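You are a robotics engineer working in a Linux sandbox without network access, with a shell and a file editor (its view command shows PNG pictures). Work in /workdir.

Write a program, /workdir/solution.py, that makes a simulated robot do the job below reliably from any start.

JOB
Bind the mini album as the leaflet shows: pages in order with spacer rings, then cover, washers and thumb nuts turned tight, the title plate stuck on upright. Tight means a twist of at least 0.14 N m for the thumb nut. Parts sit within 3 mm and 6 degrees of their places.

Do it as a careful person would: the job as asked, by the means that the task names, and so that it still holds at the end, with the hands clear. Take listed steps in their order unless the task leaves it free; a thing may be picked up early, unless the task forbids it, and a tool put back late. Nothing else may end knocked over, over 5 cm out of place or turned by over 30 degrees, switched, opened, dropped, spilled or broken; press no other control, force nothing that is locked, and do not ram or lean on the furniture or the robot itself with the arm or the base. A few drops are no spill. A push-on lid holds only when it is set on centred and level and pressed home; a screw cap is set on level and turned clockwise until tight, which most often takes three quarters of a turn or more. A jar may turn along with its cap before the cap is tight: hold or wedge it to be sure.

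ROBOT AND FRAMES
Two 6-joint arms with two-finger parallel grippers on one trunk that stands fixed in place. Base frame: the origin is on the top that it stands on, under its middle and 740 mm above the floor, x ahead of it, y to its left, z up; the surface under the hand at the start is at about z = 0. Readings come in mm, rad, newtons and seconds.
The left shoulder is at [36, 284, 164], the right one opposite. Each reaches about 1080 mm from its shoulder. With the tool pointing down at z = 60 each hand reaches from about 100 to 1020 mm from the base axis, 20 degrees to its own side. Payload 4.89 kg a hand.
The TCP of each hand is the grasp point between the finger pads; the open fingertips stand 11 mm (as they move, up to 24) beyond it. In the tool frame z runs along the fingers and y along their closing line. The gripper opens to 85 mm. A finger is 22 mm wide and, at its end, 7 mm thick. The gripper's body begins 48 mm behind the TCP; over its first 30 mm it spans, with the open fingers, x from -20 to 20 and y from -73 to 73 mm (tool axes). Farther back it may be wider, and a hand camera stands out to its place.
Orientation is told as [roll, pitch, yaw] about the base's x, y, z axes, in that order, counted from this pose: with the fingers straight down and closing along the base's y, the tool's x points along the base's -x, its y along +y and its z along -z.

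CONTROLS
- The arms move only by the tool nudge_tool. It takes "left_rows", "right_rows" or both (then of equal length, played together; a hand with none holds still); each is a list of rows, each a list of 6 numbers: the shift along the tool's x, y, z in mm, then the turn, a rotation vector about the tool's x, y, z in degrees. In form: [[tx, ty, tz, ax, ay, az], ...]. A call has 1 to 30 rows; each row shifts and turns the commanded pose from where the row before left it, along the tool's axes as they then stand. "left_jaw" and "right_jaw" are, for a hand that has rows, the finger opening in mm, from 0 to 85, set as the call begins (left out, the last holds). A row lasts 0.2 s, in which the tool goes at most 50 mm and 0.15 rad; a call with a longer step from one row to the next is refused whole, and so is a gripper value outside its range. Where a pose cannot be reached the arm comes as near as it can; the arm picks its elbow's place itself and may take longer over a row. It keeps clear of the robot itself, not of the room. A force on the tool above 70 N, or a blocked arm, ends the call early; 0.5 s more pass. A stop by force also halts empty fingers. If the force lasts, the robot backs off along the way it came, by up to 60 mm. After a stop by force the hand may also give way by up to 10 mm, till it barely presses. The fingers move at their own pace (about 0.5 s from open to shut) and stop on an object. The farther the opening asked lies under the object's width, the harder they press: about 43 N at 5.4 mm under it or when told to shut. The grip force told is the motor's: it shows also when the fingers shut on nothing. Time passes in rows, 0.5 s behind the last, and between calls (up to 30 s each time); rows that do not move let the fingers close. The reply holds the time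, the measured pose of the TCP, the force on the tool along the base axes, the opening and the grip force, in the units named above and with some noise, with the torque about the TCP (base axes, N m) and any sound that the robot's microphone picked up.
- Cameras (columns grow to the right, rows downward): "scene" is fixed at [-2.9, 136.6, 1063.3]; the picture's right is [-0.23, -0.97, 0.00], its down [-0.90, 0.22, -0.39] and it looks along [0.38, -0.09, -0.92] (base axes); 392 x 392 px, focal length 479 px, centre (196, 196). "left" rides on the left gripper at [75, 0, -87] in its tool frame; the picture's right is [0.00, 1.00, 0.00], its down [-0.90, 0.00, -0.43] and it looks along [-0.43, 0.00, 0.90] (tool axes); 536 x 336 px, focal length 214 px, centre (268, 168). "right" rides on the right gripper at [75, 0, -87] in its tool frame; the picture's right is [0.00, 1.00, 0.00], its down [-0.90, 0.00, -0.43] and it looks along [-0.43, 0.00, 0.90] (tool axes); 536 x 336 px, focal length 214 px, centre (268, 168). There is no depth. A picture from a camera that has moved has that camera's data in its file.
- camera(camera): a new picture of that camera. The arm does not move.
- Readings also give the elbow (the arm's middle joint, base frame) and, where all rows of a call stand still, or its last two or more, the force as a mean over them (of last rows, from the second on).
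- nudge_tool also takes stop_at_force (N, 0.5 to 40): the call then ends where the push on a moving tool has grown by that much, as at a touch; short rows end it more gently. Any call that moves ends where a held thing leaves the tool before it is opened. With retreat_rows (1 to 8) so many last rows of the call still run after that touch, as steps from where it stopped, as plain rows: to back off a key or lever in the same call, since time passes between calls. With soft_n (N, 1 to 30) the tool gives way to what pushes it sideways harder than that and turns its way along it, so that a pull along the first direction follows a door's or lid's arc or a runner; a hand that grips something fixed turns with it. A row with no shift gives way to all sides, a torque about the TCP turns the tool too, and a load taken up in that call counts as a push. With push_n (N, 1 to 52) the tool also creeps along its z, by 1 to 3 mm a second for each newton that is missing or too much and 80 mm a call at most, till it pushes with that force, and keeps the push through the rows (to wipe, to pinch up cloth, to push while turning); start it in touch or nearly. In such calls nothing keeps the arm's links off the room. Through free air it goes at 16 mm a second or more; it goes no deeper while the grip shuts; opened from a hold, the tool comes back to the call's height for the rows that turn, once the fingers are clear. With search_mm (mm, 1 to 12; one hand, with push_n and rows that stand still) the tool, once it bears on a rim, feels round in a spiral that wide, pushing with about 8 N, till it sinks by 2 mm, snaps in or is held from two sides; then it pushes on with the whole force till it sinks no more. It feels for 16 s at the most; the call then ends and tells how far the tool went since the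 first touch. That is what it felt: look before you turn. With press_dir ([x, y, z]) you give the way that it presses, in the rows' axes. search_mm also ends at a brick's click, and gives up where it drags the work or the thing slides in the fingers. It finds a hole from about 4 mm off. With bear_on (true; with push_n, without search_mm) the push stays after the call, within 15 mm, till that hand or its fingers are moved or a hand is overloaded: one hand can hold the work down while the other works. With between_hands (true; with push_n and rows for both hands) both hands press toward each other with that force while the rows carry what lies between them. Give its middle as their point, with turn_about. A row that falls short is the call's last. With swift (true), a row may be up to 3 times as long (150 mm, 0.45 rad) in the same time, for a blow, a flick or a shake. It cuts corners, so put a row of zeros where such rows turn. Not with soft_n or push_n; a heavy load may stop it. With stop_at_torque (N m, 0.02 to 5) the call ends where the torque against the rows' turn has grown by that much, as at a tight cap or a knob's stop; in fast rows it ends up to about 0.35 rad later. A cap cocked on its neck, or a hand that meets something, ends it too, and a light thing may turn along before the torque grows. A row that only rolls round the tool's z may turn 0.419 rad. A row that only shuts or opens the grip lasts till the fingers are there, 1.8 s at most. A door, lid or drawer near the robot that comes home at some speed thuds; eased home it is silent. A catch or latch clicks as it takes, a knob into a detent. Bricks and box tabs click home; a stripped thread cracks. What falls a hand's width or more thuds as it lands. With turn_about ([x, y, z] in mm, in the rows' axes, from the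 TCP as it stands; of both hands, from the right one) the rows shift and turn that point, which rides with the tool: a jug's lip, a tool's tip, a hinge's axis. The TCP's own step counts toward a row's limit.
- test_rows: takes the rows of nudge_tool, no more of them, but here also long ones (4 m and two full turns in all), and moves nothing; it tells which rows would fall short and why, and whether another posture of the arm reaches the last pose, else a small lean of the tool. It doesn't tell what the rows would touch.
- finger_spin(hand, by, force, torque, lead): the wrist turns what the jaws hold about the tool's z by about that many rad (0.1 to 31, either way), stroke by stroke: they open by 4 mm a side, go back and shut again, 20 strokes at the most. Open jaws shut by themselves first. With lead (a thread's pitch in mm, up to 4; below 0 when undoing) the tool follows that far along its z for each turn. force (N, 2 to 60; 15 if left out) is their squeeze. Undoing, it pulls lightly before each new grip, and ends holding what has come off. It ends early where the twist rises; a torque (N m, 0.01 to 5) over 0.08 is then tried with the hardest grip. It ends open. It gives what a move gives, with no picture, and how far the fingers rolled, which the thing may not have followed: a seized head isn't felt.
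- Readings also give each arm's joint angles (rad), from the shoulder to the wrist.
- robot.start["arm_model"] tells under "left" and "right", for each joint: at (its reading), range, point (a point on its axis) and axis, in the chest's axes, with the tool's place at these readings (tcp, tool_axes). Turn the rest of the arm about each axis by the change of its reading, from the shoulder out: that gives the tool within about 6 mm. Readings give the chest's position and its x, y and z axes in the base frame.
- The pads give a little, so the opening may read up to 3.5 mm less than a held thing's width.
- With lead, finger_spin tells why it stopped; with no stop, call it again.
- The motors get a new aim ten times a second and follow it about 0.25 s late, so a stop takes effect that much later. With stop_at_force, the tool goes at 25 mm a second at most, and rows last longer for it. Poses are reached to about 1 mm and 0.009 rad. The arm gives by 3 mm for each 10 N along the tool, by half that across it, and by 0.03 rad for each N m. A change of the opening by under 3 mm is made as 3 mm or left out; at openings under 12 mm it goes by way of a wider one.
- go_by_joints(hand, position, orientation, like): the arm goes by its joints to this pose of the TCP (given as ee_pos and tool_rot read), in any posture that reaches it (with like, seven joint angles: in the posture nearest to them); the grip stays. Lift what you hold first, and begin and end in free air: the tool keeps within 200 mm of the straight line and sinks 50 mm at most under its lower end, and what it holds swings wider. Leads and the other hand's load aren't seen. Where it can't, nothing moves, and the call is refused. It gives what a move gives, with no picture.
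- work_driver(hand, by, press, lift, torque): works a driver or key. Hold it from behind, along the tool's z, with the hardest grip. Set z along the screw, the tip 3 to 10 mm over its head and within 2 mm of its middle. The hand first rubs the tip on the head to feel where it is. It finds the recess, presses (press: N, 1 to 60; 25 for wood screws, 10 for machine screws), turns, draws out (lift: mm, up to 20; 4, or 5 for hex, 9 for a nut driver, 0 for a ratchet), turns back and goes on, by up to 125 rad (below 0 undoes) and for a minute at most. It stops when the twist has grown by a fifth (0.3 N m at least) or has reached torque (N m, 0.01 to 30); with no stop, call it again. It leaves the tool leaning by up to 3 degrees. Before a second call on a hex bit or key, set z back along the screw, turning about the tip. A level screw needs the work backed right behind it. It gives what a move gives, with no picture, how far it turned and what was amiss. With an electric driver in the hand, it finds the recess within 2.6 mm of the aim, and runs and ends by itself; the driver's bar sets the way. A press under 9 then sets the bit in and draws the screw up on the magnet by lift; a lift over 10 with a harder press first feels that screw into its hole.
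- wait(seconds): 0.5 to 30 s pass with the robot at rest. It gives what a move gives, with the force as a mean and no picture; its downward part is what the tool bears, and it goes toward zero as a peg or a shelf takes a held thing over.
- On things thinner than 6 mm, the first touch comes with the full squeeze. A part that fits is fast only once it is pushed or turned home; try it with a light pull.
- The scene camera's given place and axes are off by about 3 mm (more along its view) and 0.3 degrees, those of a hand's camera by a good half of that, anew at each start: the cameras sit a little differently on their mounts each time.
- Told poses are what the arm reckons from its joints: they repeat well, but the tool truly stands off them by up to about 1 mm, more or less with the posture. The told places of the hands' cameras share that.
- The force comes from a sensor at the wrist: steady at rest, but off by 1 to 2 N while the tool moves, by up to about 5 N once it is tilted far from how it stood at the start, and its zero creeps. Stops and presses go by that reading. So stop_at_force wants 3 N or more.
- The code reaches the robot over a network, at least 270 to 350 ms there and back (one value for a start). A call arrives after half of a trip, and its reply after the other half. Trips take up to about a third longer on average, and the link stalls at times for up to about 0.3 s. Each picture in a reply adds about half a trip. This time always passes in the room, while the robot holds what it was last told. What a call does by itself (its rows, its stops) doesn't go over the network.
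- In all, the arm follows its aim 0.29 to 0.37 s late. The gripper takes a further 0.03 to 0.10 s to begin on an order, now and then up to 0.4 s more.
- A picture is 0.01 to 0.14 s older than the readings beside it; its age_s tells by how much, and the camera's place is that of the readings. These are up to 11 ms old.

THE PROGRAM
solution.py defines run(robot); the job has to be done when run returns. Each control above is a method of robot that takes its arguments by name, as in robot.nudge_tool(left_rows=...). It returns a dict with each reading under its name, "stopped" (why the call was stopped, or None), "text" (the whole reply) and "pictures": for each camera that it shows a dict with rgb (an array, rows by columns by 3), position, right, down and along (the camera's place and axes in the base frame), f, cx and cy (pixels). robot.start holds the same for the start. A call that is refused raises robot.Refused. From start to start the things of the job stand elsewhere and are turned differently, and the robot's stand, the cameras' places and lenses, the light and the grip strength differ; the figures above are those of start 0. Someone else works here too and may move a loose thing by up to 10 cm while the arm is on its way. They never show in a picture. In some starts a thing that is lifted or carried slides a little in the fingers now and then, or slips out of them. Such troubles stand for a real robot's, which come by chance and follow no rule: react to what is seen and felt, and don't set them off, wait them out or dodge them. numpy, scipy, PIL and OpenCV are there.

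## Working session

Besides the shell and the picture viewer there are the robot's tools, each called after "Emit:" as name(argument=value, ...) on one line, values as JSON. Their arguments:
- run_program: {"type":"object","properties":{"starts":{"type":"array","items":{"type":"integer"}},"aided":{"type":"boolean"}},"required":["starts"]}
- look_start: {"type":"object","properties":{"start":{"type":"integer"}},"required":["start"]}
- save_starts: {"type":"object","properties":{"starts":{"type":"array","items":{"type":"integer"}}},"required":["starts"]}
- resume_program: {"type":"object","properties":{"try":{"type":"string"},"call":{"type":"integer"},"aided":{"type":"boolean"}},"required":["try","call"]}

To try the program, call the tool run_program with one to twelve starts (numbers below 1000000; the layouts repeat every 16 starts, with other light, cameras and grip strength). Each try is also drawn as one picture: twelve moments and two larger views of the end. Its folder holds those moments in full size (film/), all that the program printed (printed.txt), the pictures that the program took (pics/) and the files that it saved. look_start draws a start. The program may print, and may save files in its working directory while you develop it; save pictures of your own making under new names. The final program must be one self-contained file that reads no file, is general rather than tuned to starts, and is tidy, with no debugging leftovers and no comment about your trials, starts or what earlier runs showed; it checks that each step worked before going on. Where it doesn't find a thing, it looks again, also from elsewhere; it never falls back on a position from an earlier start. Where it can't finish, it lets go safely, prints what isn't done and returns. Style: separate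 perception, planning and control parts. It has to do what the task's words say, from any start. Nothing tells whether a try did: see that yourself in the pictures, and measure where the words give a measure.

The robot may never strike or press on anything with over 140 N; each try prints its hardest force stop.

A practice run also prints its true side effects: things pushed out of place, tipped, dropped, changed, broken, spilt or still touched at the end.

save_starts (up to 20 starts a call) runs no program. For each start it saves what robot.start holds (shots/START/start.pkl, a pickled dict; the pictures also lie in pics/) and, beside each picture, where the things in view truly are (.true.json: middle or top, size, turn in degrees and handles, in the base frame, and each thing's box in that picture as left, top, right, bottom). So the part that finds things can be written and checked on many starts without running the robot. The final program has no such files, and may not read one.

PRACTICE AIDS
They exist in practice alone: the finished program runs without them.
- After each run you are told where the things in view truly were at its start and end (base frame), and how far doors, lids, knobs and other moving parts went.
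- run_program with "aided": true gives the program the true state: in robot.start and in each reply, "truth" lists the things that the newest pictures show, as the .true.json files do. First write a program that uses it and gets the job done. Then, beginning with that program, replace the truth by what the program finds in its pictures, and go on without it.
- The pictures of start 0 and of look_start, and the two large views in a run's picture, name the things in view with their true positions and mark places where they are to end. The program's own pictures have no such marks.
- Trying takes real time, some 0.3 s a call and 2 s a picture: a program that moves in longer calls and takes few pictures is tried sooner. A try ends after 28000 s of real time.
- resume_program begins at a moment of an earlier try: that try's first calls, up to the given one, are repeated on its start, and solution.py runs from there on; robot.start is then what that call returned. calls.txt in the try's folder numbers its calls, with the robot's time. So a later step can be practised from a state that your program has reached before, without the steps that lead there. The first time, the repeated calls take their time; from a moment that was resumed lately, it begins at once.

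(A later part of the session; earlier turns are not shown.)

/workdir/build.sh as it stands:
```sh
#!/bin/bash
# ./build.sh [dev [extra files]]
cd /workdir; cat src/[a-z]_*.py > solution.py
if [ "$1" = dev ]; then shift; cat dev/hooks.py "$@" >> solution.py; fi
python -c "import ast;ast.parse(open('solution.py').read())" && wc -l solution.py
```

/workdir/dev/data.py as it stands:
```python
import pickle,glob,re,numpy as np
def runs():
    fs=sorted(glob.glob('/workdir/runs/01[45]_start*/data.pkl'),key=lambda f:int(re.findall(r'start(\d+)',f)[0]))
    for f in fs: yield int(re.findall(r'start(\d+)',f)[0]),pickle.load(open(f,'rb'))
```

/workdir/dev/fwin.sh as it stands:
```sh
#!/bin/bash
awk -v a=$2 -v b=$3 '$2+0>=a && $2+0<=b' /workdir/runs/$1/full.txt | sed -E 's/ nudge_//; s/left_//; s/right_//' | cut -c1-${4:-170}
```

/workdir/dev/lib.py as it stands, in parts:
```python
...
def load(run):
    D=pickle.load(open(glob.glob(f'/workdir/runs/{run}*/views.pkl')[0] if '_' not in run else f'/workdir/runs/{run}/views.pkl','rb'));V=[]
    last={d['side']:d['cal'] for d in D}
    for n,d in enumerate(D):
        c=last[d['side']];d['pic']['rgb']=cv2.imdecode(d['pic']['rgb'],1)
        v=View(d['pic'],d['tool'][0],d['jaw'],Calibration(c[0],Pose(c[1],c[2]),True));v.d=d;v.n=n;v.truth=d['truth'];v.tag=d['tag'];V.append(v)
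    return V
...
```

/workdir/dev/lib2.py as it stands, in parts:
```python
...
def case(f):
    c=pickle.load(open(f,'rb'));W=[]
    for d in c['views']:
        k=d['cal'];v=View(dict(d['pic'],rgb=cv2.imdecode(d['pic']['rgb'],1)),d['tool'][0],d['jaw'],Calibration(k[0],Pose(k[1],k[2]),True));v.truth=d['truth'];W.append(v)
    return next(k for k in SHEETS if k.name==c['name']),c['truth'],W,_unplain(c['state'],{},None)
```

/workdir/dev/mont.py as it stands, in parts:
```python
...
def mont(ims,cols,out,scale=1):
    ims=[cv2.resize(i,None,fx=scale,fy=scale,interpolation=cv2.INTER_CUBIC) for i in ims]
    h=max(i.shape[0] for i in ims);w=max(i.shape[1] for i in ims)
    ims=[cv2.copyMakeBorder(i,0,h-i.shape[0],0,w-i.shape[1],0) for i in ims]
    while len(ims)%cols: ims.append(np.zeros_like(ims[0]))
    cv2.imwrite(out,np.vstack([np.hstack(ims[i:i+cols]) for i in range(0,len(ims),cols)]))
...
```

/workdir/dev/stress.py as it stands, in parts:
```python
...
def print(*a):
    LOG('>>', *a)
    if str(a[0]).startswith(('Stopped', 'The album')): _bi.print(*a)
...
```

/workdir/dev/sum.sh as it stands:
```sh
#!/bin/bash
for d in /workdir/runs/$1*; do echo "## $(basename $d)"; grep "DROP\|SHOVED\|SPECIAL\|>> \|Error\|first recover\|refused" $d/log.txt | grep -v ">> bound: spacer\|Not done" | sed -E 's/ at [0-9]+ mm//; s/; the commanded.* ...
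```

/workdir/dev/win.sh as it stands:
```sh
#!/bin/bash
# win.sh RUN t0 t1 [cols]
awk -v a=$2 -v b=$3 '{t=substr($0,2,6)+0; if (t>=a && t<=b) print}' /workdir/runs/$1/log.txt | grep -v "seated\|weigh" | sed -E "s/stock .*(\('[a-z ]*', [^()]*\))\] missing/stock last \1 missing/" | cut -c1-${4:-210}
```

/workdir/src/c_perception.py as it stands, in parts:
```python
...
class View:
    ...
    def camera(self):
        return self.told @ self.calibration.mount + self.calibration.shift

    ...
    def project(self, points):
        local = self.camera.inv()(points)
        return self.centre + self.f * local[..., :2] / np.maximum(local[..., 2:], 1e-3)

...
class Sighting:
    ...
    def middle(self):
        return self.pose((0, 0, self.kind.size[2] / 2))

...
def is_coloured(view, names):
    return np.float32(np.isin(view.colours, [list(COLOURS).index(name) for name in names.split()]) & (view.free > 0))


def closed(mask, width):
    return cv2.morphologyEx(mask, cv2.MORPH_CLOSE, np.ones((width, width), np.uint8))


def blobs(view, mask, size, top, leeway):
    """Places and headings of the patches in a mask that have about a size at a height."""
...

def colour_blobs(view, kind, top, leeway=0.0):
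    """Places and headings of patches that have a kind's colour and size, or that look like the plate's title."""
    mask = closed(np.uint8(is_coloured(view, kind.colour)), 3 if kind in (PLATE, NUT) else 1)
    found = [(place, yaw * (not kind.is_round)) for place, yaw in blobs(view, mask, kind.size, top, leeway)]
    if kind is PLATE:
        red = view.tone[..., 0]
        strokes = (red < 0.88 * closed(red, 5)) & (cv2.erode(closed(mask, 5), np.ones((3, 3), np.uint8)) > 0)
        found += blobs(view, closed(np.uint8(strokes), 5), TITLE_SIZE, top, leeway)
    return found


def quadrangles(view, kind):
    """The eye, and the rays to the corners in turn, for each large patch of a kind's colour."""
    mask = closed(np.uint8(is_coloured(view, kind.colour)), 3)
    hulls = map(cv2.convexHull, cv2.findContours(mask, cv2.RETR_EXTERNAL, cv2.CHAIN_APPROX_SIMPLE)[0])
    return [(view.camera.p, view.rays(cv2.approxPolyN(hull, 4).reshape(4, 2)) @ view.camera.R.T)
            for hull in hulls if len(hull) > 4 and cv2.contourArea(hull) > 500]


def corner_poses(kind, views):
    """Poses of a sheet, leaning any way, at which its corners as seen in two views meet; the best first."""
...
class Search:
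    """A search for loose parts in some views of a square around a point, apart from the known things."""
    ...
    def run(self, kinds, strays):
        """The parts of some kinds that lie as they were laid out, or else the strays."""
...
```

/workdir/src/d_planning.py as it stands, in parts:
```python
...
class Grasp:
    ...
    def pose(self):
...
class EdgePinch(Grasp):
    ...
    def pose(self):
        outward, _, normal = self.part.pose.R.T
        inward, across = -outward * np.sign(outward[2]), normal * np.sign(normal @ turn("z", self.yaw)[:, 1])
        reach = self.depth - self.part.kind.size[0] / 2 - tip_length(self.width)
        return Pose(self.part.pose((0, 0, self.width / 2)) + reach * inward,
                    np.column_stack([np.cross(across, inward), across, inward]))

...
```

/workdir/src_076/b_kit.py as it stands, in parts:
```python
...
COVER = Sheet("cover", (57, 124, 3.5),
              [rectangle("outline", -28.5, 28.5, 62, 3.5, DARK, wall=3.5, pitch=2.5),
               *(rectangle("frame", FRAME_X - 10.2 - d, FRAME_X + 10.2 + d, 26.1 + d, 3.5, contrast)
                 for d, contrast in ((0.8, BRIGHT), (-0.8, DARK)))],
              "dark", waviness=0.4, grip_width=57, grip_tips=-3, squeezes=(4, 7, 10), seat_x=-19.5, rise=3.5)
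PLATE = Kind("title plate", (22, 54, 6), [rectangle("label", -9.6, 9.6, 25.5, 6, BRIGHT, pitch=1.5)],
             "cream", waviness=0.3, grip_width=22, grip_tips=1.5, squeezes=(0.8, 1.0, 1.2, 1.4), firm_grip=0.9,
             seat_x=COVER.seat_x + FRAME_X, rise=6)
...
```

```bash
cd /workdir && dev/sum.sh 078 130 | grep -v ">> bound"
```

```text
## 078_start1072
[ 117.6] DROP orange page [-22.77  65.84   8.  ] [([341.0, 150.0, 17.0], -109.0, 5)]
[ 203.5] >> orange page: it isn't where it was seen
[ 436.1] DROP green page [-41.01  22.36   8.  ] [([315.0, 103.0, 20.0], -78.0, 12)]
[ 518.0] DROP green page [-2.01 56.27  8.  ] [([361.0, 141.0, 26.0], -103.0, 11)]
[ 576.3] >> green page: it has to be laid down and taken anew
[ 799.3] DROP yellow page [-9.59 -5.45 38.  ] [([338.0, 80.0, 29.0], -88.0, 37)]
[ 870.3] DROP yellow page [17.03 67.18 38.  ] [([425.0, 148.0, 22.0], -83.0, 19)]
[ 939.5] DROP yellow page [-54.97  39.13   8.  ] [([322.0, 121.0, 23.0], -95.0, 21)]
[1144.8] DROP purple page [-54.82  36.51   8.  ] [([308.0, 119.0, 15.0], -93.0, 4)]
[1226.9] >> purple page: it isn't where it was seen
[1258.0] DROP purple page [-49.78  43.99   8.  ] [([315.0, 128.0, 17.0], -97.0, 8)]
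[1329.5] DROP purple page [-10.03  -7.36  38.  ] [([319.0, 61.0, 28.0], -72.0, 37)]
[1544.5] DROP cover [-19.17 -22.41   8.  ] [([301.0, 61.0, 10.0], -90.0, 180)]
[1612.0]    SPECIAL CrossGrasp -90 -55 -43.0
[1612.0] >> cover: it has to be laid down and taken anew
[1645.4] >> cover: the left arm stopped: it fell short
[1649.7] >> cover: the left arm stopped: it fell short
[1653.9] >> cover: the left arm stopped: it fell short
[1658.2] >> cover: the left arm stopped: it fell short
[1662.5] >> cover: the left arm stopped: it fell short
[1666.8] >> cover: the left arm stopped: it fell short
[1671.0] >> cover: the left arm stopped: it fell short
[1675.4] >> cover: the left arm stopped: it fell short
[1675.4] >> Stopped: the cover couldn't be bound
[1676.5] >> Stopped: the left arm stopped: it fell short
## 078_start1073
[ 116.6] DROP orange page [15.35 -1.4  38.  ] [([350.0, 92.0, 17.0], -90.0, 180)]
[ 188.6]    SPECIAL CrossGrasp 90 0 0
[ 188.6] >> orange page: it has to be laid down and taken anew
[ 271.4]    SHOVED [251.26  75.    42.1 ] [251.26  75.    42.1 ]
[ 302.8] >> orange page: neither hand could get at it
[ 336.4]    SPECIAL CrossGrasp -84 -42 -43.0
[ 336.4] >> orange page: it has to be laid down and taken anew
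[ 457.2] >> orange page: it isn't where it was seen
[ 694.3] DROP green page [-40.91 -53.71   8.  ] [([328.0, 30.0, 23.0], -113.0, 13)]
[ 778.8] DROP green page [23.44 58.76  8.  ] [([386.0, 156.0, 53.0], -80.0, 43)]
[1006.2] DROP yellow page [49.19 62.56  8.  ] [([420.0, 144.0, 26.0], -73.0, 27)]
[1078.2] DROP yellow page [-31.39 -16.68   8.  ] [([334.0, 73.0, 28.0], -91.0, 33)]
[1149.7] DROP yellow page [14.78 65.69  8.  ] [([369.0, 163.0, 30.0], -112.0, 16)]
[1391.7] DROP purple page [32.81 35.35 38.  ] [([438.0, 101.0, 13.0], -83.0, 0)]
[1451.4] >> purple page: it has to be laid down and taken anew
[1539.4] DROP purple page [-14.1   -2.68  38.  ] [([314.0, 94.0, 22.0], -93.0, 20)]
[1612.4] DROP purple page [-28.85 -13.64   8.  ] [([322.0, 74.0, 28.0], -87.0, 38)]
[1832.7] DROP cover [ 19.82 -49.51   8.  ] [([407.0, 5.0, 46.0], -85.0, 37)]
[2020.0] DROP cover [-24.41  72.67   8.  ] [([351.0, 171.0, 37.0], -81.0, 26)]
[2226.5] >> Stopped: test over
## 078_start1074
[ 108.1] DROP orange page [-41.3  -33.67   8.  ] [([284.0, 49.0, 17.0], -103.0, 7)]
[ 372.7] DROP green page [ 25.55 -38.32   8.  ] [([391.0, 34.0, 13.0], -99.0, 180)]
[ 455.2]    SPECIAL CrossGrasp -99 -55 -43.0
[ 455.2] >> green page: it has to be laid down and taken anew
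[ 546.7] DROP green page [ 12.54 -35.66   8.  ] [([280.0, 51.0, 16.0], -91.0, 159)]
[ 610.5]    SHOVED [289.72  26.4   42.1 ] [289.72  26.4   42.1 ]
[ 640.3] >> green page: neither hand could get at it
[ 667.9]    SHOVED [289.22  51.03  42.1 ] [289.22  51.03  42.1 ]
[ 697.7] >> green page: neither hand could get at it
[ 725.4]    SHOVED [288.88  76.13  42.1 ] [288.88  76.13  42.1 ]
[ 755.2] >> green page: neither hand could get at it
[ 788.1]    SHOVED [289.44  25.94  42.1 ] [289.44  25.94  42.1 ]
[ 822.8] >> green page: neither hand could get at it
[ 853.9]    SHOVED [288.8   50.78  42.1 ] [288.8   50.78  42.1 ]
[ 888.2] >> green page: neither hand could get at it
[ 918.4]    SHOVED [287.96  75.88  42.1 ] [287.96  75.88  42.1 ]
[ 952.6] >> green page: neither hand could get at it
[ 992.0]    SHOVED [266.05 125.15  33.4 ] [269.23  21.2   33.4 ]
[1023.7] >> green page: neither hand could get at it
[1059.1]    SPECIAL CrossGrasp -80 -55 -43.0
[1059.1] >> green page: it has to be laid down and taken anew
[1298.0] DROP yellow page [ -4.73 -60.16   8.  ] [([305.0, 28.0, 34.0], -99.0, 20)]
[1366.5] DROP yellow page [-51.06 -39.92   8.  ] [([269.0, 49.0, 23.0], -90.0, 18)]
[1437.4] DROP yellow page [-24.94  71.08   8.  ] [([294.0, 160.0, 27.0], -111.0, 31)]
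[1716.5] DROP purple page [ 43.61 -37.42   8.  ] [([393.0, 36.0, 13.0], -99.0, 180)]
[1785.7]    SPECIAL CrossGrasp -99 -42 -43.0
[1785.7] >> purple page: it has to be laid down and taken anew
[1887.5] DROP purple page [-29.8  -34.16  38.  ] [([268.0, 64.0, 27.0], -87.0, 34)]
[1958.8] DROP purple page [-42.44  20.21   8.  ] [([240.0, 120.0, 13.0], -109.0, 180)]
[2027.4]    SPECIAL CrossGrasp -109 -55 -43.0
[2027.4] >> purple page: it has to be laid down and taken anew
[2240.9] >> spacer ring on the right post: it has to be laid down and taken anew
[2362.3] DROP cover [19.3  27.81  8.  ] [([382.0, 130.0, 20.0], -87.0, 167)]
[2430.5]    SPECIAL CrossGrasp 93 -55 43.0
[2430.5] >> cover: it has to be laid down and taken anew
[2510.2]    SHOVED [216.34 -39.28  33.4 ] [216.32 -10.28  33.4 ]
[2542.2] >> cover: neither hand could get at it
[2584.4] DROP cover [-10.34 -11.4   38.  ] [([317.0, 73.0, 63.0], -110.0, 11)]
[2677.9] >> Stopped: test over
## 078_start1075
[ 112.6] DROP orange page [-53.57 -47.85   8.  ] [([260.0, -10.0, 16.0], -66.0, 5)]
[ 411.9] DROP green page [ 35.04 -73.52   8.  ] [([373.0, -35.0, 21.0], -93.0, 16)]
[ 501.2] DROP green page [-25.7 -35.6  38. ] [([307.0, -6.0, 28.0], -73.0, 0)]
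[ 560.5] >> green page: it has to be laid down and taken anew
[ 664.2] >> green page: it isn't where it was seen
[ 837.4] DROP yellow page [ 6.94 34.34  8.  ] [([307.0, 77.0, 39.0], -77.0, 0)]
[ 910.9] >> yellow page: it has to be laid down and taken anew
[ 989.2] >> yellow page: the left arm stopped: stopped in row 4 (left hand): the held thing left the tool
[1060.2] DROP yellow page [11.37 53.42 38.  ] [([403.0, 64.0, 13.0], -98.0, 180)]
[1127.2] >> yellow page: the fingers met something on their way down
[1186.3]    SPECIAL CrossGrasp -98 0 -20
[1186.3] >> yellow page: it has to be laid down and taken anew
[1276.5]    SPECIAL CrossGrasp -90 -55 -43.0
[1276.5] >> yellow page: it has to be laid down and taken anew
[1366.3] >> yellow page: the left arm stopped: stopped in row 7 (left hand): the held thing left the tool
[1621.3] DROP purple page [ 46.47 -60.99   8.  ] [([359.0, -27.0, 34.0], -93.0, 56)]
[1687.2]    SHOVED [373.02  46.69  33.4 ] [371.7   17.72  33.4 ]
[1717.6] >> purple page: neither hand could get at it
[1773.3]    SHOVED [384.4  19.3  33.4] [366.61 -83.17  33.4 ]
[1807.5] >> purple page: neither hand could get at it
[1852.9] DROP purple page [ 9.75 17.95  8.  ] [([320.0, 54.0, 63.0], -74.0, 34)]
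[1923.4] DROP purple page [40.16 46.66  8.  ] [([400.0, 63.0, 13.0], -101.0, 180)]
[1992.2]    SHOVED [422.62 134.22  33.4 ] [417.29 105.72  33.4 ]
[2016.5] >> purple page: neither hand could get at it
[2049.3]    SPECIAL CrossGrasp 78 -55 43.0
[2049.3] >> purple page: it has to be laid down and taken anew
[2279.8] DROP cover [ 6.73 28.64  8.  ] [([311.0, 59.0, 57.0], -74.0, 0)]
[2341.4] >> cover: it has to be laid down and taken anew
[2421.5]    SHOVED [215.47 101.55  33.4 ] [215.31  72.55  33.4 ]
[2454.8] >> cover: neither hand could get at it
[2491.5] DROP cover [-47.43  43.52   8.  ] [([271.0, 79.0, 24.0], -100.0, 31)]
[2575.3] >> cover: the fingers didn't close on it
[2648.0]    SHOVED [249.31   4.01  33.4 ] [263.27 107.07  33.4 ]
[2681.2] >> cover: neither hand could get at it
[2709.6] >> cover: the left arm stopped: stopped in row 5 (left hand): the held thing left the tool
[2804.2] >> Stopped: test over
## 078_start1076
[ 110.0] DROP orange page [ 25.45 -24.61  38.  ] [([399.0, -29.0, 54.0], -110.0, 42)]
[ 308.1] DROP green page [-51.06 -50.19   8.  ] [([309.0, -61.0, 21.0], -113.0, 16)]
[ 375.1] DROP green page [-18.58  -2.12   8.  ] [([338.0, -16.0, 24.0], -79.0, 19)]
[ 577.0] DROP yellow page [-18.69 -49.1    8.  ] [([355.0, -78.0, 33.0], -100.0, 19)]
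[ 642.2] DROP yellow page [-23.1   -3.54   8.  ] [([324.0, -14.0, 26.0], -93.0, 25)]
[ 708.7] DROP yellow page [-20.18 -51.74   8.  ] [([340.0, -68.0, 29.0], -73.0, 37)]
[ 909.9] DROP purple page [-23.61 -52.93   8.  ] [([348.0, -87.0, 37.0], -94.0, 24)]
[ 976.5] DROP purple page [-56.85 -37.94   8.  ] [([305.0, -48.0, 23.0], -102.0, 16)]
[1044.2] DROP purple page [-4.34 26.6  38.  ] [([321.0, 1.0, 27.0], -93.0, 35)]
[1238.6] DROP cover [  5.53 -50.32   8.  ] [([357.0, -86.0, 46.0], -106.0, 33)]
[1517.8] >> Stopped: no loose cover is to be seen
## 078_start1077
[ 131.9] DROP orange page [-10.27  11.73  38.  ] [([288.0, 79.0, 17.0], -76.0, 168)]
[ 197.0]    SHOVED [297.93  82.18  42.1 ] [297.93  82.18  42.1 ]
[ 227.7] >> orange page: neither hand could get at it
[ 259.6]    SPECIAL CrossGrasp -75 0 0
[ 259.6] >> orange page: it has to be laid down and taken anew
[ 349.2]    SPECIAL CrossGrasp -89 -55 -43.0
[ 349.2] >> orange page: it has to be laid down and taken anew
[ 655.5] DROP green page [ 7.17 64.84  8.  ] [([318.0, 150.0, 43.0], -87.0, 62)]
[ 732.1]    SPECIAL EdgePinch -87 0.0 0.0
[ 732.1] >> green page: it has to be laid down and taken anew
[ 818.8] DROP green page [-29.78  29.28   8.  ] [([288.0, 115.0, 24.0], -70.0, 16)]
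[1033.7] DROP yellow page [25.41 -5.42  8.  ] [([380.0, 80.0, 20.0], -94.0, 159)]
[1098.5]    SHOVED [389.31  80.79  42.1 ] [389.31  80.79  42.1 ]
[1126.7] >> yellow page: neither hand could get at it
[1156.2]    SHOVED [392.33 105.84  42.1 ] [392.33 105.84  42.1 ]
[1184.3] >> yellow page: neither hand could get at it
[1220.4]    SHOVED [381.62   5.74  33.4 ] [384.18  34.63  33.4 ]
[1250.4] >> yellow page: neither hand could get at it
[1277.7]    SHOVED [390.79 105.09  42.1 ] [390.79 105.09  42.1 ]
[1306.0] >> yellow page: neither hand could get at it
[1341.3]    SHOVED [389.39 180.32  33.4 ] [386.13 151.5   33.4 ]
[1371.5] >> yellow page: neither hand could get at it
[1407.6]    SHOVED [381.72   6.09  33.4 ] [384.06  35.    33.4 ]
[1437.5] >> yellow page: neither hand could get at it
[1466.3]    SHOVED [393.45 129.63  42.1 ] [393.45 129.63  42.1 ]
[1494.4] >> yellow page: neither hand could get at it
[1529.6]    SHOVED [389.66 180.3   33.4 ] [386.33 151.49  33.4 ]
[1559.4] >> yellow page: neither hand could get at it
[1592.9]    SHOVED [381.47   5.95  33.4 ] [383.88  34.85  33.4 ]
[1622.6] >> yellow page: neither hand could get at it
[1622.6] >> Stopped: the yellow page couldn't be bound
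## 078_start1078
[ 128.7] DROP orange page [ 6.95 69.91  8.  ] [([365.0, 99.0, 20.0], -114.0, 4)]
[ 206.8] >> orange page: it has to be laid down and taken anew
[ 445.8] DROP green page [31.58 68.74  8.  ] [([392.0, 114.0, 50.0], -90.0, 39)]
[ 519.8] DROP green page [-15.16 -46.07   8.  ] [([340.0, -10.0, 23.0], -95.0, 22)]
[ 743.9] DROP yellow page [-10.18 -60.44   8.  ] [([356.0, -30.0, 32.0], -88.0, 18)]
[ 814.0] DROP yellow page [-50.06 -26.25   8.  ] [([319.0, 9.0, 23.0], -74.0, 20)]
[ 886.7] DROP yellow page [26.88 36.74 38.  ] [([335.0, 114.0, 15.0], -118.0, 161)]
[ 951.5]    SHOVED [355.04 131.75  42.1 ] [355.04 131.75  42.1 ]
[ 983.0] >> yellow page: neither hand could get at it
[1009.4]    SHOVED [343.37 109.72  42.1 ] [343.37 109.72  42.1 ]
[1041.1] >> yellow page: neither hand could get at it
[1075.9]    SHOVED [297.79  49.11  33.4 ] [335.48 118.54  33.4 ]
[1108.4] >> yellow page: neither hand could get at it
[1141.1]    SPECIAL CrossGrasp 61 -55 43.0
[1141.1] >> yellow page: it has to be laid down and taken anew
[1391.1] DROP purple page [-37.26 -26.64   8.  ] [([322.0, 17.0, 28.0], -90.0, 38)]
[1463.6] DROP purple page [-38.42  48.8    8.  ] [([311.0, 81.0, 25.0], -85.0, 30)]
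[1535.4] DROP purple page [-26.4  -65.06   8.  ] [([328.0, -33.0, 27.0], -66.0, 35)]
[1685.6] >> spacer ring on the right post: it has to be laid down and taken anew
[1806.2] DROP cover [-1.63 17.83  8.  ] [([313.0, 37.0, 19.0], -97.0, 18)]
[1880.3]    SHOVED [312.57 114.66  33.4 ] [299.25  11.51  33.4 ]
[1913.2] >> cover: neither hand could get at it
[1950.5] DROP cover [-15.19 -51.59   8.  ] [([334.0, -44.0, 34.0], -87.0, 60)]
[2257.2] >> Stopped: no loose cover is to be seen
## 078_start1079
[ 117.9] DROP orange page [ -7.75 -36.78  38.  ] [([356.0, -70.0, 17.0], -100.0, 0)]
[ 195.3] >> orange page: it has to be laid down and taken anew
[ 417.5] DROP green page [-56.   -67.93   8.  ] [([304.0, -86.0, 20.0], -76.0, 7)]
[ 488.9] DROP green page [44.83 71.56 38.  ] [([386.0, 62.0, 50.0], -83.0, 40)]
[ 692.2] DROP yellow page [37.9  42.24  8.  ] [([439.0, 35.0, 13.0], -84.0, 180)]
[ 760.2]    SPECIAL CrossGrasp 96 -55 43.0
[ 760.2] >> yellow page: it has to be laid down and taken anew
[ 850.0] DROP yellow page [28.16 20.16  8.  ] [([421.0, -13.0, 23.0], -90.0, 21)]
[ 928.4] >> yellow page: it isn't where it was seen
[ 961.1] DROP yellow page [46.18 25.77  8.  ] [([427.0, 17.0, 16.0], -88.0, 4)]
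[1025.7]    SHOVED [424.74  91.73  34.06] [425.84  62.76  34.06]
[1054.3] >> yellow page: neither hand could get at it
[1083.8]    SHOVED [432.68 -83.13  35.62] [431.52 -54.15  35.62]
[1112.6] >> yellow page: neither hand could get at it
[1137.3] >> yellow page: it has to be laid down and taken anew
[1362.6] DROP purple page [15.41 41.68  8.  ] [([370.0, 59.0, 38.0], -118.0, 25)]
[1430.2] DROP purple page [ -4.26 -10.91   8.  ] [([318.0, -20.0, 27.0], -91.0, 35)]
[1498.8] DROP purple page [23.39 31.87 38.  ] [([372.0, 14.0, 65.0], -88.0, 41)]
[1718.4] DROP cover [-49.69  67.81  38.  ] [([334.0, 53.0, 30.0], -112.0, 48)]
[1980.1] >> Stopped: no loose cover is to be seen
```

```bash
cd /workdir && dev/win.sh 078_start1072 1600 1655 200; dev/fwin.sh 078_start1072 1610 1651 230
```

```text
[1607.8]    touch to 22.1 l p[299.4   7.   27.2] aim[299.62   7.35  27.2 ] yaw -90.2 F[1.3, 0.9, 2.6] Tz 0.17 w 64.3 g 0.8
[1612.0]    took cover shift -43.0 l p[299.4   5.5  28.4] aim[299.55   5.5   28.51] yaw -90.2 F[1.3, 0.5, 1.5] Tz 0.18 w 56.8 g 22.3 want [299.62   7.35  30.06]
[1612.0]    SPECIAL CrossGrasp -90 -55 -43.0
[1612.0] >> cover at 55 mm: it has to be laid down and taken anew
[1612.0] == recover call 1023 cover at 55 mm
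[1640.2]    touch to 101.4 l p[202.5 112.7 104.3] aim[202.57 112.95 104.3 ] yaw 0.0 F[0.8, -0.9, 2.8] Tz 0.19 w 56.8 g 21.8
[1645.4] >> cover at 55 mm: the left arm stopped: it fell short
[1645.4] == recover call 1051 cover at 55 mm
[1649.7] >> cover at 55 mm: the left arm stopped: it fell short
[1649.7] == recover call 1054 cover at 55 mm
[1653.9] >> cover at 55 mm: the left arm stopped: it fell short
[1653.9] == recover call 1057 cover at 55 mm
1022 1610.9 l 3 {'jaw': 47.0} [299.4, 5.5, 28.4] [-0.007, 0.963, -1.58] [1.0, 0.1, 1.7] 56.8 21.7 []
1023 1612.0 l 1 {} [299.4, 5.5, 28.4] [-0.007, 0.963, -1.58] [1.3, 0.5, 1.5] 56.8 22.3 []
1024 1613.6 l 3 {} [299.4, 5.5, 28.4] [-0.007, 0.963, -1.58] [1.4, 0.5, 1.9] 56.8 21.9 []
1046 1633.6 l 28 {} [202.0, 112.9, 125.2] [0.005, -1.101, -0.004] [0.7, -0.5, 1.7] 56.8 21.9 []
1047 1640.2 l 29 {'stop_at_force': 3.0} [202.5, 112.7, 104.3] [0.005, -1.103, -0.004] [0.8, -0.9, 2.8] 56.8 21.8 ['stopped in row 29 (left hand): the force on the tool changed by as muc']
1048 1641.5 l 2 {} [203.0, 112.6, 104.4] [0.007, -1.101, -0.004] [1.0, -0.8, 2.0] 56.8 21.9 []
1049 1643.1 l 3 {'jaw': 61.0} [203.0, 112.6, 104.4] [0.007, -1.101, -0.004] [0.8, -0.8, 1.6] 60.8 0.0 []
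1050 1644.2 l 2 {} [187.3, 113.1, 112.5] [0.007, -1.103, -0.005] [0.8, -0.3, 1.2] 60.8 0.1 []
1051 1645.4 l 2 {} [187.2, 113.1, 112.6] [0.007, -1.101, -0.003] [0.5, -0.2, 1.3] 60.8 0.0 []
1052 1647.0 l 3 {} [187.2, 113.1, 112.6] [0.007, -1.101, -0.003] [0.8, -0.5, 1.6] 60.8 0.1 []
1053 1648.5 l 3 {'jaw': 61.0} [187.2, 113.1, 112.6] [0.007, -1.101, -0.003] [0.4, -0.3, 1.5] 60.8 0.0 []
1054 1649.7 l 2 {} [187.2, 113.1, 112.6] [0.007, -1.101, -0.003] [0.9, -0.8, 1.7] 60.8 0.0 []
```

```bash
cd /workdir && cat dev/mkcases.py dev/t25.py dev/t26.py dev/lib2.py; sed -n 300,340p src/c_perception.py
```

```text
# extracts each injected drop's first search into dev/cases
import re,ast,pickle,glob,sys,os
for d in [r for p in sys.argv[1:] for r in sorted(glob.glob(f'/workdir/runs/{p}*'))]:
    L=open(d+'/log.txt').read().split('\n');D=S=None
    for a,b in zip(L,L[1:]):
        m=re.match(r'\[ *([\d.]+)\] DROP (\w+ page|cover) .*?\] (\[.*\])$',a)
        if not(m and 'recover call' in b): continue
        D=D or pickle.load(open(d+'/views.pkl','rb'));S=S or pickle.load(open(d+'/states.pkl','rb'))
        t=float(m[1]);out=[]
        for v in D:
            if v['t']>t:
                if v['tag']=='look_from' and (not out or v['t']-out[-1]['t']<9) and len(out)<7: out.append(v)
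                elif out: break
        pickle.dump(dict(name=m[2],truth=ast.literal_eval(m[3]),views=out,state=S[int(re.search(r'call (\d+)',b)[1])]),open(f'/workdir/dev/cases/{os.path.basename(d)}_{int(t):04}.pkl','wb'))
exec(open('/workdir/dev/lib2.py').read())
cv2.setNumThreads(1)
for f in sorted(glob.glob('/workdir/dev/cases/*'+(sys.argv[2] if len(sys.argv)>2 else '')+'*')):
    kind,T,W,j=case(f);L=j.layout
    s=Search(W,L.board,j.album.p,200,L.bound+L.loose);t0=time.time();getattr(s,sys.argv[1])(kind)
    ok=s.found and T and np.linalg.norm(s.found[0].middle-T[0][0])<5 and abs(s.found[0].pose.tilt-T[0][2])<6
    print('ok ' if ok else 'BAD' if s.found else '-- ',f[-13:-4],kind.name[:3],[(list(map(int,x[0])),x[2]) for x in T],' '.join(f"{p.middle.round()} t{p.pose.tilt:.0f} s{p.score:.2f}" for p in s.found),f'{time.time()-t0:.1f}s',flush=True)
exec(open('/workdir/dev/lib2.py').read())
kind,T,W,j=case(glob.glob('/workdir/dev/cases/*'+sys.argv[1]+'*')[0]);ims=[]
p=np.array(T[0][0])
for v in W:
    im=np.ascontiguousarray(v.rgb[...,::-1]);m=closed(np.uint8(is_coloured(v,kind.colour)),3)
    for c in cv2.findContours(m,cv2.RETR_EXTERNAL,cv2.CHAIN_APPROX_SIMPLE)[0]:
        h=cv2.convexHull(c)
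        if len(h)>4 and cv2.contourArea(h)>500: cv2.polylines(im,[cv2.approxPolyN(h,4).reshape(4,2)],True,(0,0,255),1)
    c=v.project(p);s=110*v.f/np.linalg.norm(v.camera.p-p);k=150/s
    ims.append(cv2.warpAffine(im,np.array([[k,0,150-k*c[0]],[0,k,150-k*c[1]]]),(300,300)))
mont(ims,4,'/workdir/view/show.png',1.0)
print([(q.p,round(q.tilt)) for q in corner_poses(kind,W)[:5]])
exec(open('/workdir/dev/lib.py').read())
_h=open('/workdir/dev/hooks.py').read()
exec(_h[_h.index('def _unplain'):_h.index('_S = {}')])
def state(run,call):
    return _unplain(pickle.load(open(f'/workdir/runs/{run}/states.pkl','rb'))[call],{},None)
def S(s): return f"{s.kind.name} {s.middle} yaw {s.pose.yaw:.1f} tilt {s.pose.tilt:.1f} { {k: round(v, 2) for k, v in sorted(s.shares.items())} } seen {s.seen:.1f}"
def after(V,t):
    "views of the first search after a time"
    out=[]
    for v in V:
        if v.d['t']>t:
            if v.tag=='look_from' and (not out or v.d['t']-out[-1].d['t']<9) and len(out)<7: out.append(v)
            elif out: break
    return out
def case(f):
    c=pickle.load(open(f,'rb'));W=[]
    for d in c['views']:
        k=d['cal'];v=View(dict(d['pic'],rgb=cv2.imdecode(d['pic']['rgb'],1)),d['tool'][0],d['jaw'],Calibration(k[0],Pose(k[1],k[2]),True));v.truth=d['truth'];W.append(v)
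    return next(k for k in SHEETS if k.name==c['name']),c['truth'],W,_unplain(c['state'],{},None)
    hulls = map(cv2.convexHull, cv2.findContours(mask, cv2.RETR_EXTERNAL, cv2.CHAIN_APPROX_SIMPLE)[0])
    return [(view.camera.p, view.rays(cv2.approxPolyN(hull, 4).reshape(4, 2)) @ view.camera.R.T)
            for hull in hulls if len(hull) > 4 and cv2.contourArea(hull) > 500]


def corner_poses(kind, views):
    """Poses of a sheet, leaning any way, at which its corners as seen in two views meet; the best first."""
    quads, ranked = [quad for view in views for quad in quadrangles(view, kind)], []
    for ((eye1, rays1), (eye2, rays2)), i, j in itertools.product(itertools.combinations(quads, 2), range(2), range(4)):
        rays1, rays2 = np.roll(rays1, i, 0), np.roll(rays2, j, 0)
        gap, sine, along, _ = crossing(eye1, rays1, eye2, rays2)
        corners = eye1 + rays1 * along[:, None]
        sides = np.roll(corners, -1, 0) - corners
        error = np.r_[gap, np.linalg.norm(sides, axis=1) - np.tile(kind.size[:2], 2)]
        if sine.min() > 0.15 and along.min() > 0 and abs(error).max() < 18:
            y, z = unit(sides[1] - sides[3]), unit(np.cross(sides[0] - sides[2], sides[1] - sides[3]))
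            z *= np.sign(z @ (eye1 - corners[0]))
            ranked.append((error @ error, Pose(corners.mean(0) - 2 * z, np.column_stack([np.cross(y, z), y, z]))))
    return [pose for _, pose in sorted(ranked, key=first)]


def plan_view(view, image, middle, half, z, how=cv2.INTER_LINEAR):
    """An image of a view, redrawn as a level square seen from above: x by columns, y by rows, 1 mm each."""
    camera = view.camera.inv()
    lens = np.array([[view.f, 0, view.centre[0]], [0, view.f, view.centre[1]], [0, 0, 1]])
    warp = lens @ np.column_stack([camera.R[:, 0], camera.R[:, 1], camera((middle[0] - half, middle[1] - half, z))])
    return cv2.warpPerspective(image, warp, (2 * half, 2 * half), flags=how | cv2.WARP_INVERSE_MAP)


def peaks(response, floor, view, middle, half, z):
    """Places of a plan's local maxima that the view doesn't see at too flat an angle."""
    rows, columns = np.nonzero((response > floor) & (response == cv2.dilate(response, np.ones((11, 11), np.uint8))))
    points = np.column_stack([middle[0] - half + columns, middle[1] - half + rows, np.full(len(rows), z)])
    return points[np.linalg.norm((points - view.camera.p)[:, :2], axis=1) < 1.6 * (view.camera.p[2] - z)]


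def dark_holes(view, middle, half, z):
    """Places where a small dark spot lies in a wood or brass coloured face."""
    light = np.log(np.maximum(plan_view(view, view.tone[..., :2].mean(2), middle, half, z, cv2.INTER_CUBIC), 0) + 12)
    light = cv2.GaussianBlur(light, None, 0.9)
    face = plan_view(view, is_coloured(view, "wood yellow cream"), middle, half, z)
```

```bash
cd /workdir && ls dev/cases | wc -l; OMP_NUM_THREADS=1 python dev/mkcases.py 078 2>&1 | tail -3; ls dev/cases | grep 078 | grep cover
```

```text
67
```

```bash
cd /workdir && export OMP_NUM_THREADS=1; ls dev/cases | wc -l; python dev/t26.py 1076_1238; cp view/show.png view/a.png; python dev/t26.py 1079_1718; cp view/show.png view/b.png;  python dev/t26.py 1078_1950; python -c "
import cv2,numpy as np
cv2.imwrite('view/show.png',np.vstack([cv2.imread('view/'+n+'.png') for n in ('a','b','show')]))"
```

```text
144
[]
[]
[]
```

View /workdir/view/show.png

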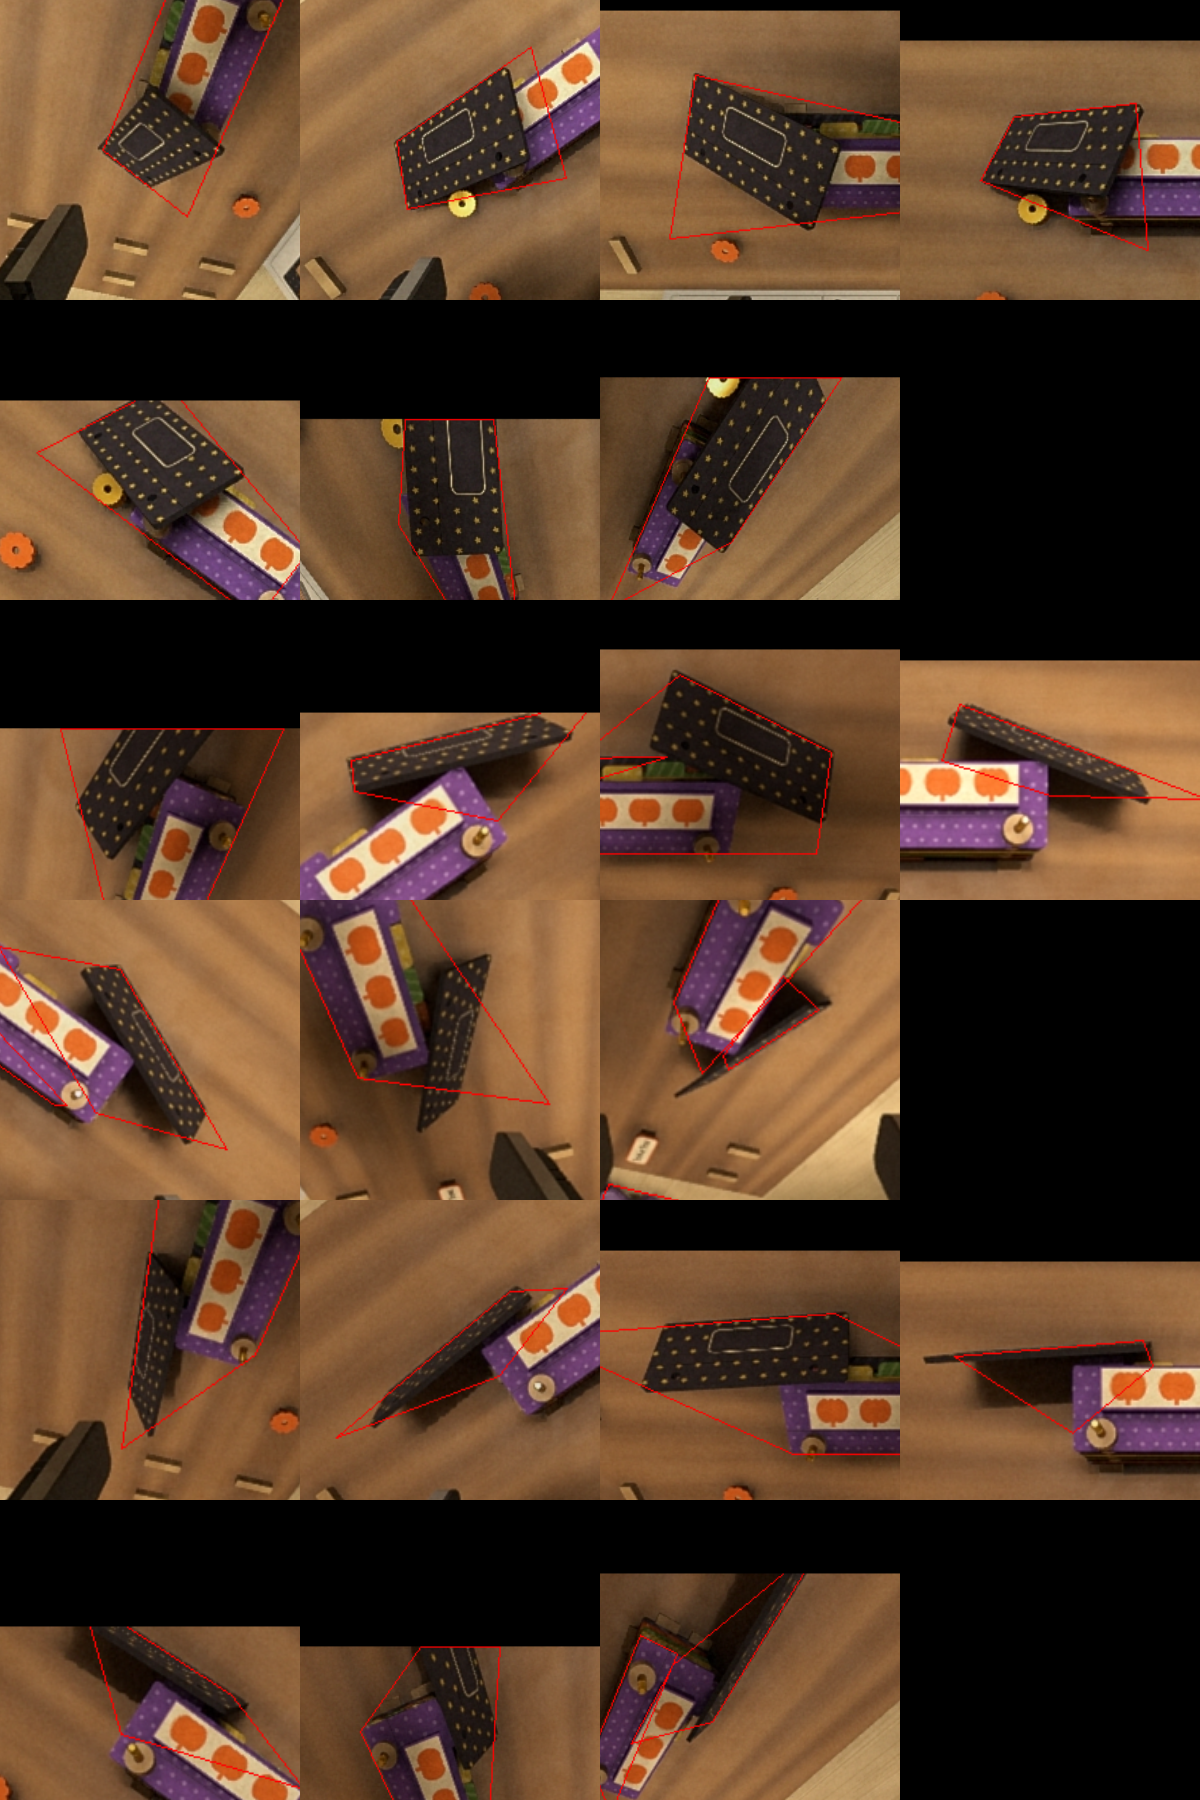

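```bash
cd /workdir && export OMP_NUM_THREADS=1; cat > dev/t28.py <<'EOF'
exec(open('/workdir/dev/lib2.py').read())
def starry(view):
    red=view.tone[...,0]
    ground=cv2.morphologyEx(red,cv2.MORPH_OPEN,np.ones((5,5),np.uint8))
    dark=closed(np.uint8(is_coloured(view,'dark')),5)
    stars=(red>1.25*ground+6)&(cv2.erode(dark,np.ones((3,3),np.uint8))>0)&(red>view.tone[...,2]+8)
    return np.uint8(stars),cv2.dilate(closed(np.uint8(stars),13),np.ones((3,3),np.uint8))&dark
ims=[]
for name in sys.argv[1:]:
  kind,T,W,j=case(glob.glob('/workdir/dev/cases/*'+name+'*')[0])
  p=np.array(T[0][0])
  for v in W[:6]:
    im=np.ascontiguousarray(v.rgb[...,::-1]);st,m=starry(v);im[st>0]=(0,255,0)
    for c in cv2.findContours(m,cv2.RETR_EXTERNAL,cv2.CHAIN_APPROX_SIMPLE)[0]:
        h=cv2.convexHull(c)
        if len(h)>4 and cv2.contourArea(h)>500: cv2.polylines(im,[cv2.approxPolyN(h,4).reshape(4,2)],True,(0,0,255),1)
    c=v.project(p);s=100*v.f/np.linalg.norm(v.camera.p-p);k=110/s
    ims.append(cv2.warpAffine(im,np.array([[k,0,110-k*c[0]],[0,k,110-k*c[1]]]),(220,220)))
mont(ims,6,'/workdir/view/show.png',1.0)
EOF
python dev/t28.py 1076_1238 1079_1718 1078_1950 1073_1832
```

```text
(no output)
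```

View /workdir/view/show.png

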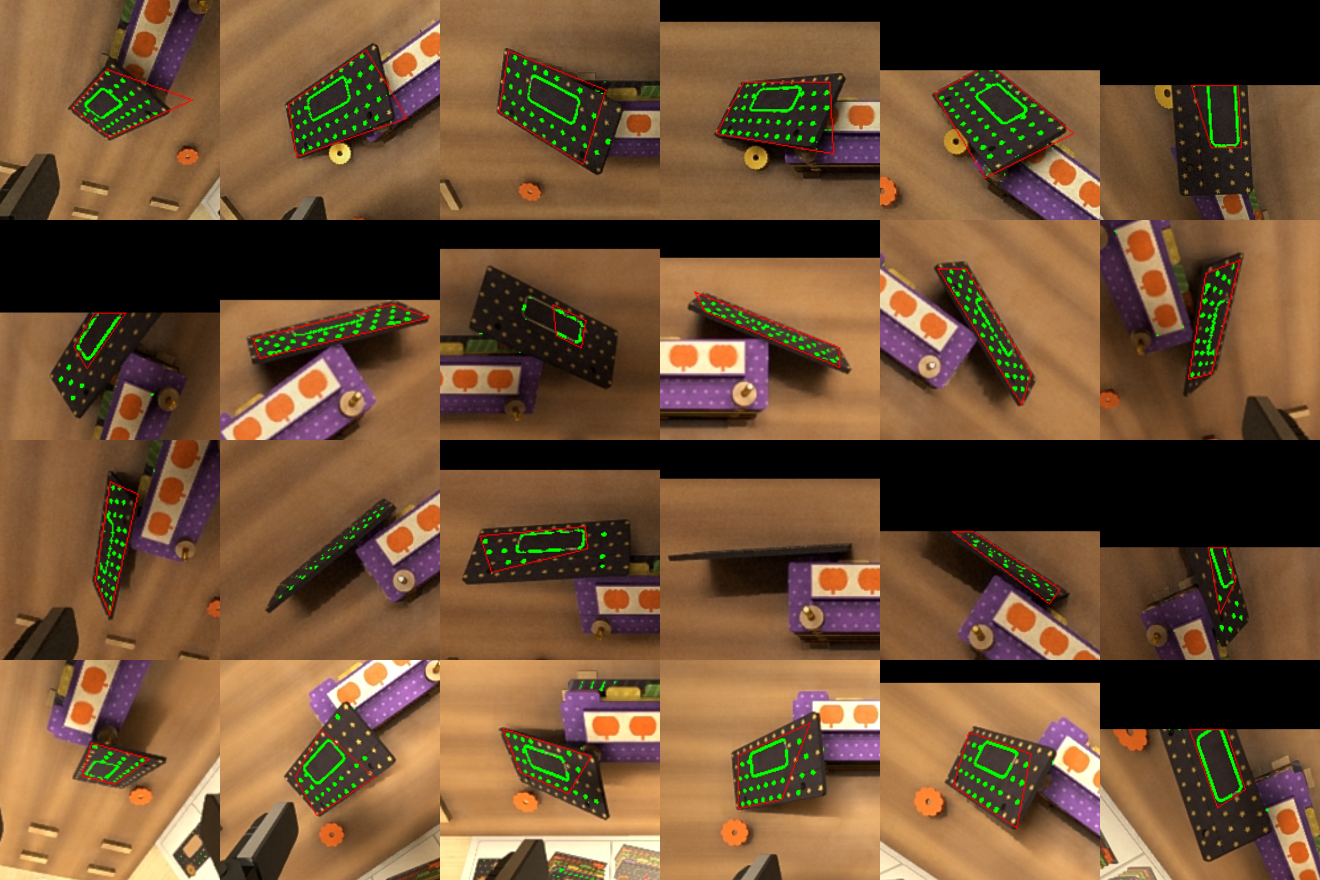

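```bash
cd /workdir && export OMP_NUM_THREADS=1; python - <<'EOF'
import sys; sys.path.insert(0,'dev'); from ed import *
sub(V,'''def quadrangles(view, kind):
    """The eye, and the rays to the corners in turn, for each large patch of a kind's colour."""
    mask = closed(np.uint8(is_coloured(view, kind.colour)), 3)
''','''def starry(view):
    """Mask of what is dark and strewn with golden stars, which tell the cover from shadows."""
    red, dark = view.tone[..., 0], closed(np.uint8(is_coloured(view, "dark")), 9)
    stars = (red > 6 - 1.25 * closed(-red, 7)) & (red > view.tone[..., 2] + 8) & (cv2.erode(dark, None) > 0)
    return cv2.dilate(closed(np.uint8(stars), 15), None, iterations=2) & dark


def quadrangles(view, kind):
    """The eye, and the rays to the corners in turn, for each large patch that looks like a sheet's face."""
    mask = starry(view) if kind is COVER else closed(np.uint8(is_coloured(view, kind.colour)), 3)
''')
EOF
cat dev/lib.py | head -12; ./build.sh; cat > dev/t29.py <<'EOF'
exec(open('/workdir/dev/lib2.py').read())
cv2.setNumThreads(1)
for f in sorted(glob.glob('/workdir/dev/cases/*')):
    if pickle.load(open(f,'rb'))['name']!='cover': continue
    kind,T,W,j=case(f);L=j.layout
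    s=Search(W,L.board,j.album.p,200,L.bound+L.loose);t0=time.time();getattr(s,sys.argv[1])(kind)
    ok=s.found and T and np.linalg.norm(s.found[0].middle-T[0][0])<5 and abs(s.found[0].pose.tilt-T[0][2])<6
    print('ok ' if ok else 'BAD' if s.found else '-- ',f[-13:-4],kind.name[:3],[(list(map(int,x[0])),x[2]) for x in T],' '.join(f"{p.middle.round()} t{p.pose.tilt:.0f} s{p.score:.2f}" for p in s.found),f'{time.time()-t0:.1f}s',[(q.p.round(),round(q.tilt)) for q in corner_poses(kind,W)[:2]],flush=True)
EOF
python dev/t29.py find_by_corners
```

```text
import glob,sys,time
sys.path.insert(0,'/workdir/dev')
for f in sorted(glob.glob('/workdir/src/[a-z]_*.py')): exec(compile(open(f).read(),f,'exec'))
from data import *
from mont import mont
np.set_printoptions(suppress=True,linewidth=200,precision=2)
def views(d,side,cal=None):
    cal=cal or Calibration();V=[]
    for x in d['D']:
        if x['side']==side:
            v=View(x['pic'],x['tool'][0],x['jaw'],cal);v.tag=x['tag'];v.truth=x['truth'];V.append(v)
    return V
2076 solution.py
--  1069_1494 cov [([291, -50, 10], 180)]  0.2s []
--  1072_1544 cov [([301, 61, 10], 180)]  0.2s []
ok  1073_1832 cov [([407, 5, 46], 37)] [407.   5.  46.] t37 s0.93 0.9s [(array([405.,   6.,  43.]), 36), (array([406.,   8.,  43.]), 35)]
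ok  1073_2020 cov [([351, 171, 37], 26)] [351. 171.  37.] t26 s0.92 0.7s [(array([354., 170.,  35.]), 26), (array([354., 169.,  34.]), 24)]
--  1074_2362 cov [([382, 130, 20], 167)]  0.2s [(array([513.,  -1.,  34.]), 108)]
ok  1074_2584 cov [([317, 73, 63], 11)] [318.  73.  62.] t11 s0.94 1.1s [(array([319.,  75.,  59.]), 8), (array([320.,  77.,  57.]), 13)]
--  1075_2279 cov [([311, 59, 57], 0)]  0.4s [(array([312.,  56.,  53.]), 5), (array([313.,  56.,  53.]), 13)]
ok  1075_2491 cov [([271, 79, 24], 31)] [271.  78.  24.] t31 s0.95 0.6s [(array([274.,  75.,  20.]), 8)]
ok  1076_1238 cov [([357, -86, 46], 33)] [356. -85.  45.] t34 s0.93 0.9s [(array([358., -82.,  40.]), 24), (array([361., -78.,  48.]), 31)]
ok  1078_1806 cov [([313, 37, 19], 18)] [313.  37.  18.] t18 s0.95 1.0s [(array([319.,  36.,  17.]), 3), (array([317.,  36.,  18.]), 19)]
--  1078_1950 cov [([334, -44, 34], 60)]  0.5s [(array([340., -47.,  27.]), 36)]
--  1079_1718 cov [([334, 53, 30], 48)]  0.3s []
```

```bash
cd /workdir && export OMP_NUM_THREADS=1; python - <<'EOF'
import sys; sys.path.insert(0,'dev'); from ed import *
s=open(V).read()
a=s.index('def starry(view):'); b=s.index('def quadrangles')
st=s[a:b]; s=s[:a]+s[b:]
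s=s.replace('def colour_blobs(view',st+'def colour_blobs(view')
s=s.replace('''"""Places and headings of patches that have a kind's colour and size, or that look like the plate's title."""''','''"""Places and headings of patches that have a kind's colour and size, or show the cover's stars or the plate's title."""''')
s=s.replace('''    if kind is PLATE:
        red = view.tone[..., 0]
        strokes''','''    if kind is COVER:
        found += blobs(view, starry(view), kind.size, top, leeway)
    if kind is PLATE:
        red = view.tone[..., 0]
        strokes''')
open(V,'w').write(s)
s=open('dev/t29.py').read().replace("getattr(s,sys.argv[1])(kind)","s.run([kind],False) or s.run([kind],True)")
open('dev/t29.py','w').write(s)
EOF
python dev/t29.py x | cut -c1-110
```

```text
ok  1069_1494 cov [([291, -50, 10], 180)] [291. -50.   9.] t179 s1.00 3.3s []
ok  1072_1544 cov [([301, 61, 10], 180)] [302.  61.   9.] t180 s1.00 1.4s []
ok  1073_1832 cov [([407, 5, 46], 37)] [407.   5.  46.] t37 s0.93 0.9s [(array([405.,   6.,  43.]), 36), (arra
ok  1073_2020 cov [([351, 171, 37], 26)] [351. 171.  37.] t26 s0.92 0.7s [(array([354., 170.,  35.]), 26), (ar
ok  1074_2362 cov [([382, 130, 20], 167)] [382. 130.  20.] t167 s0.99 3.6s [(array([513.,  -1.,  34.]), 108)]
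ok  1074_2584 cov [([317, 73, 63], 11)] [318.  73.  62.] t11 s0.94 1.1s [(array([319.,  75.,  59.]), 8), (arra
--  1075_2279 cov [([311, 59, 57], 0)]  5.4s [(array([312.,  56.,  53.]), 5), (array([313.,  56.,  53.]), 13)]
ok  1075_2491 cov [([271, 79, 24], 31)] [271.  78.  24.] t31 s0.95 2.2s [(array([274.,  75.,  20.]), 8)]
ok  1076_1238 cov [([357, -86, 46], 33)] [356. -85.  45.] t34 s0.93 1.0s [(array([358., -82.,  40.]), 24), (ar
ok  1078_1806 cov [([313, 37, 19], 18)] [313.  37.  18.] t18 s0.95 5.6s [(array([319.,  36.,  17.]), 3), (arra
--  1078_1950 cov [([334, -44, 34], 60)]  32.7s [(array([340., -47.,  27.]), 36)]
ok  1079_1718 cov [([334, 53, 30], 48)] [333.  53.  30.] t48 s0.87 37.1s []
```

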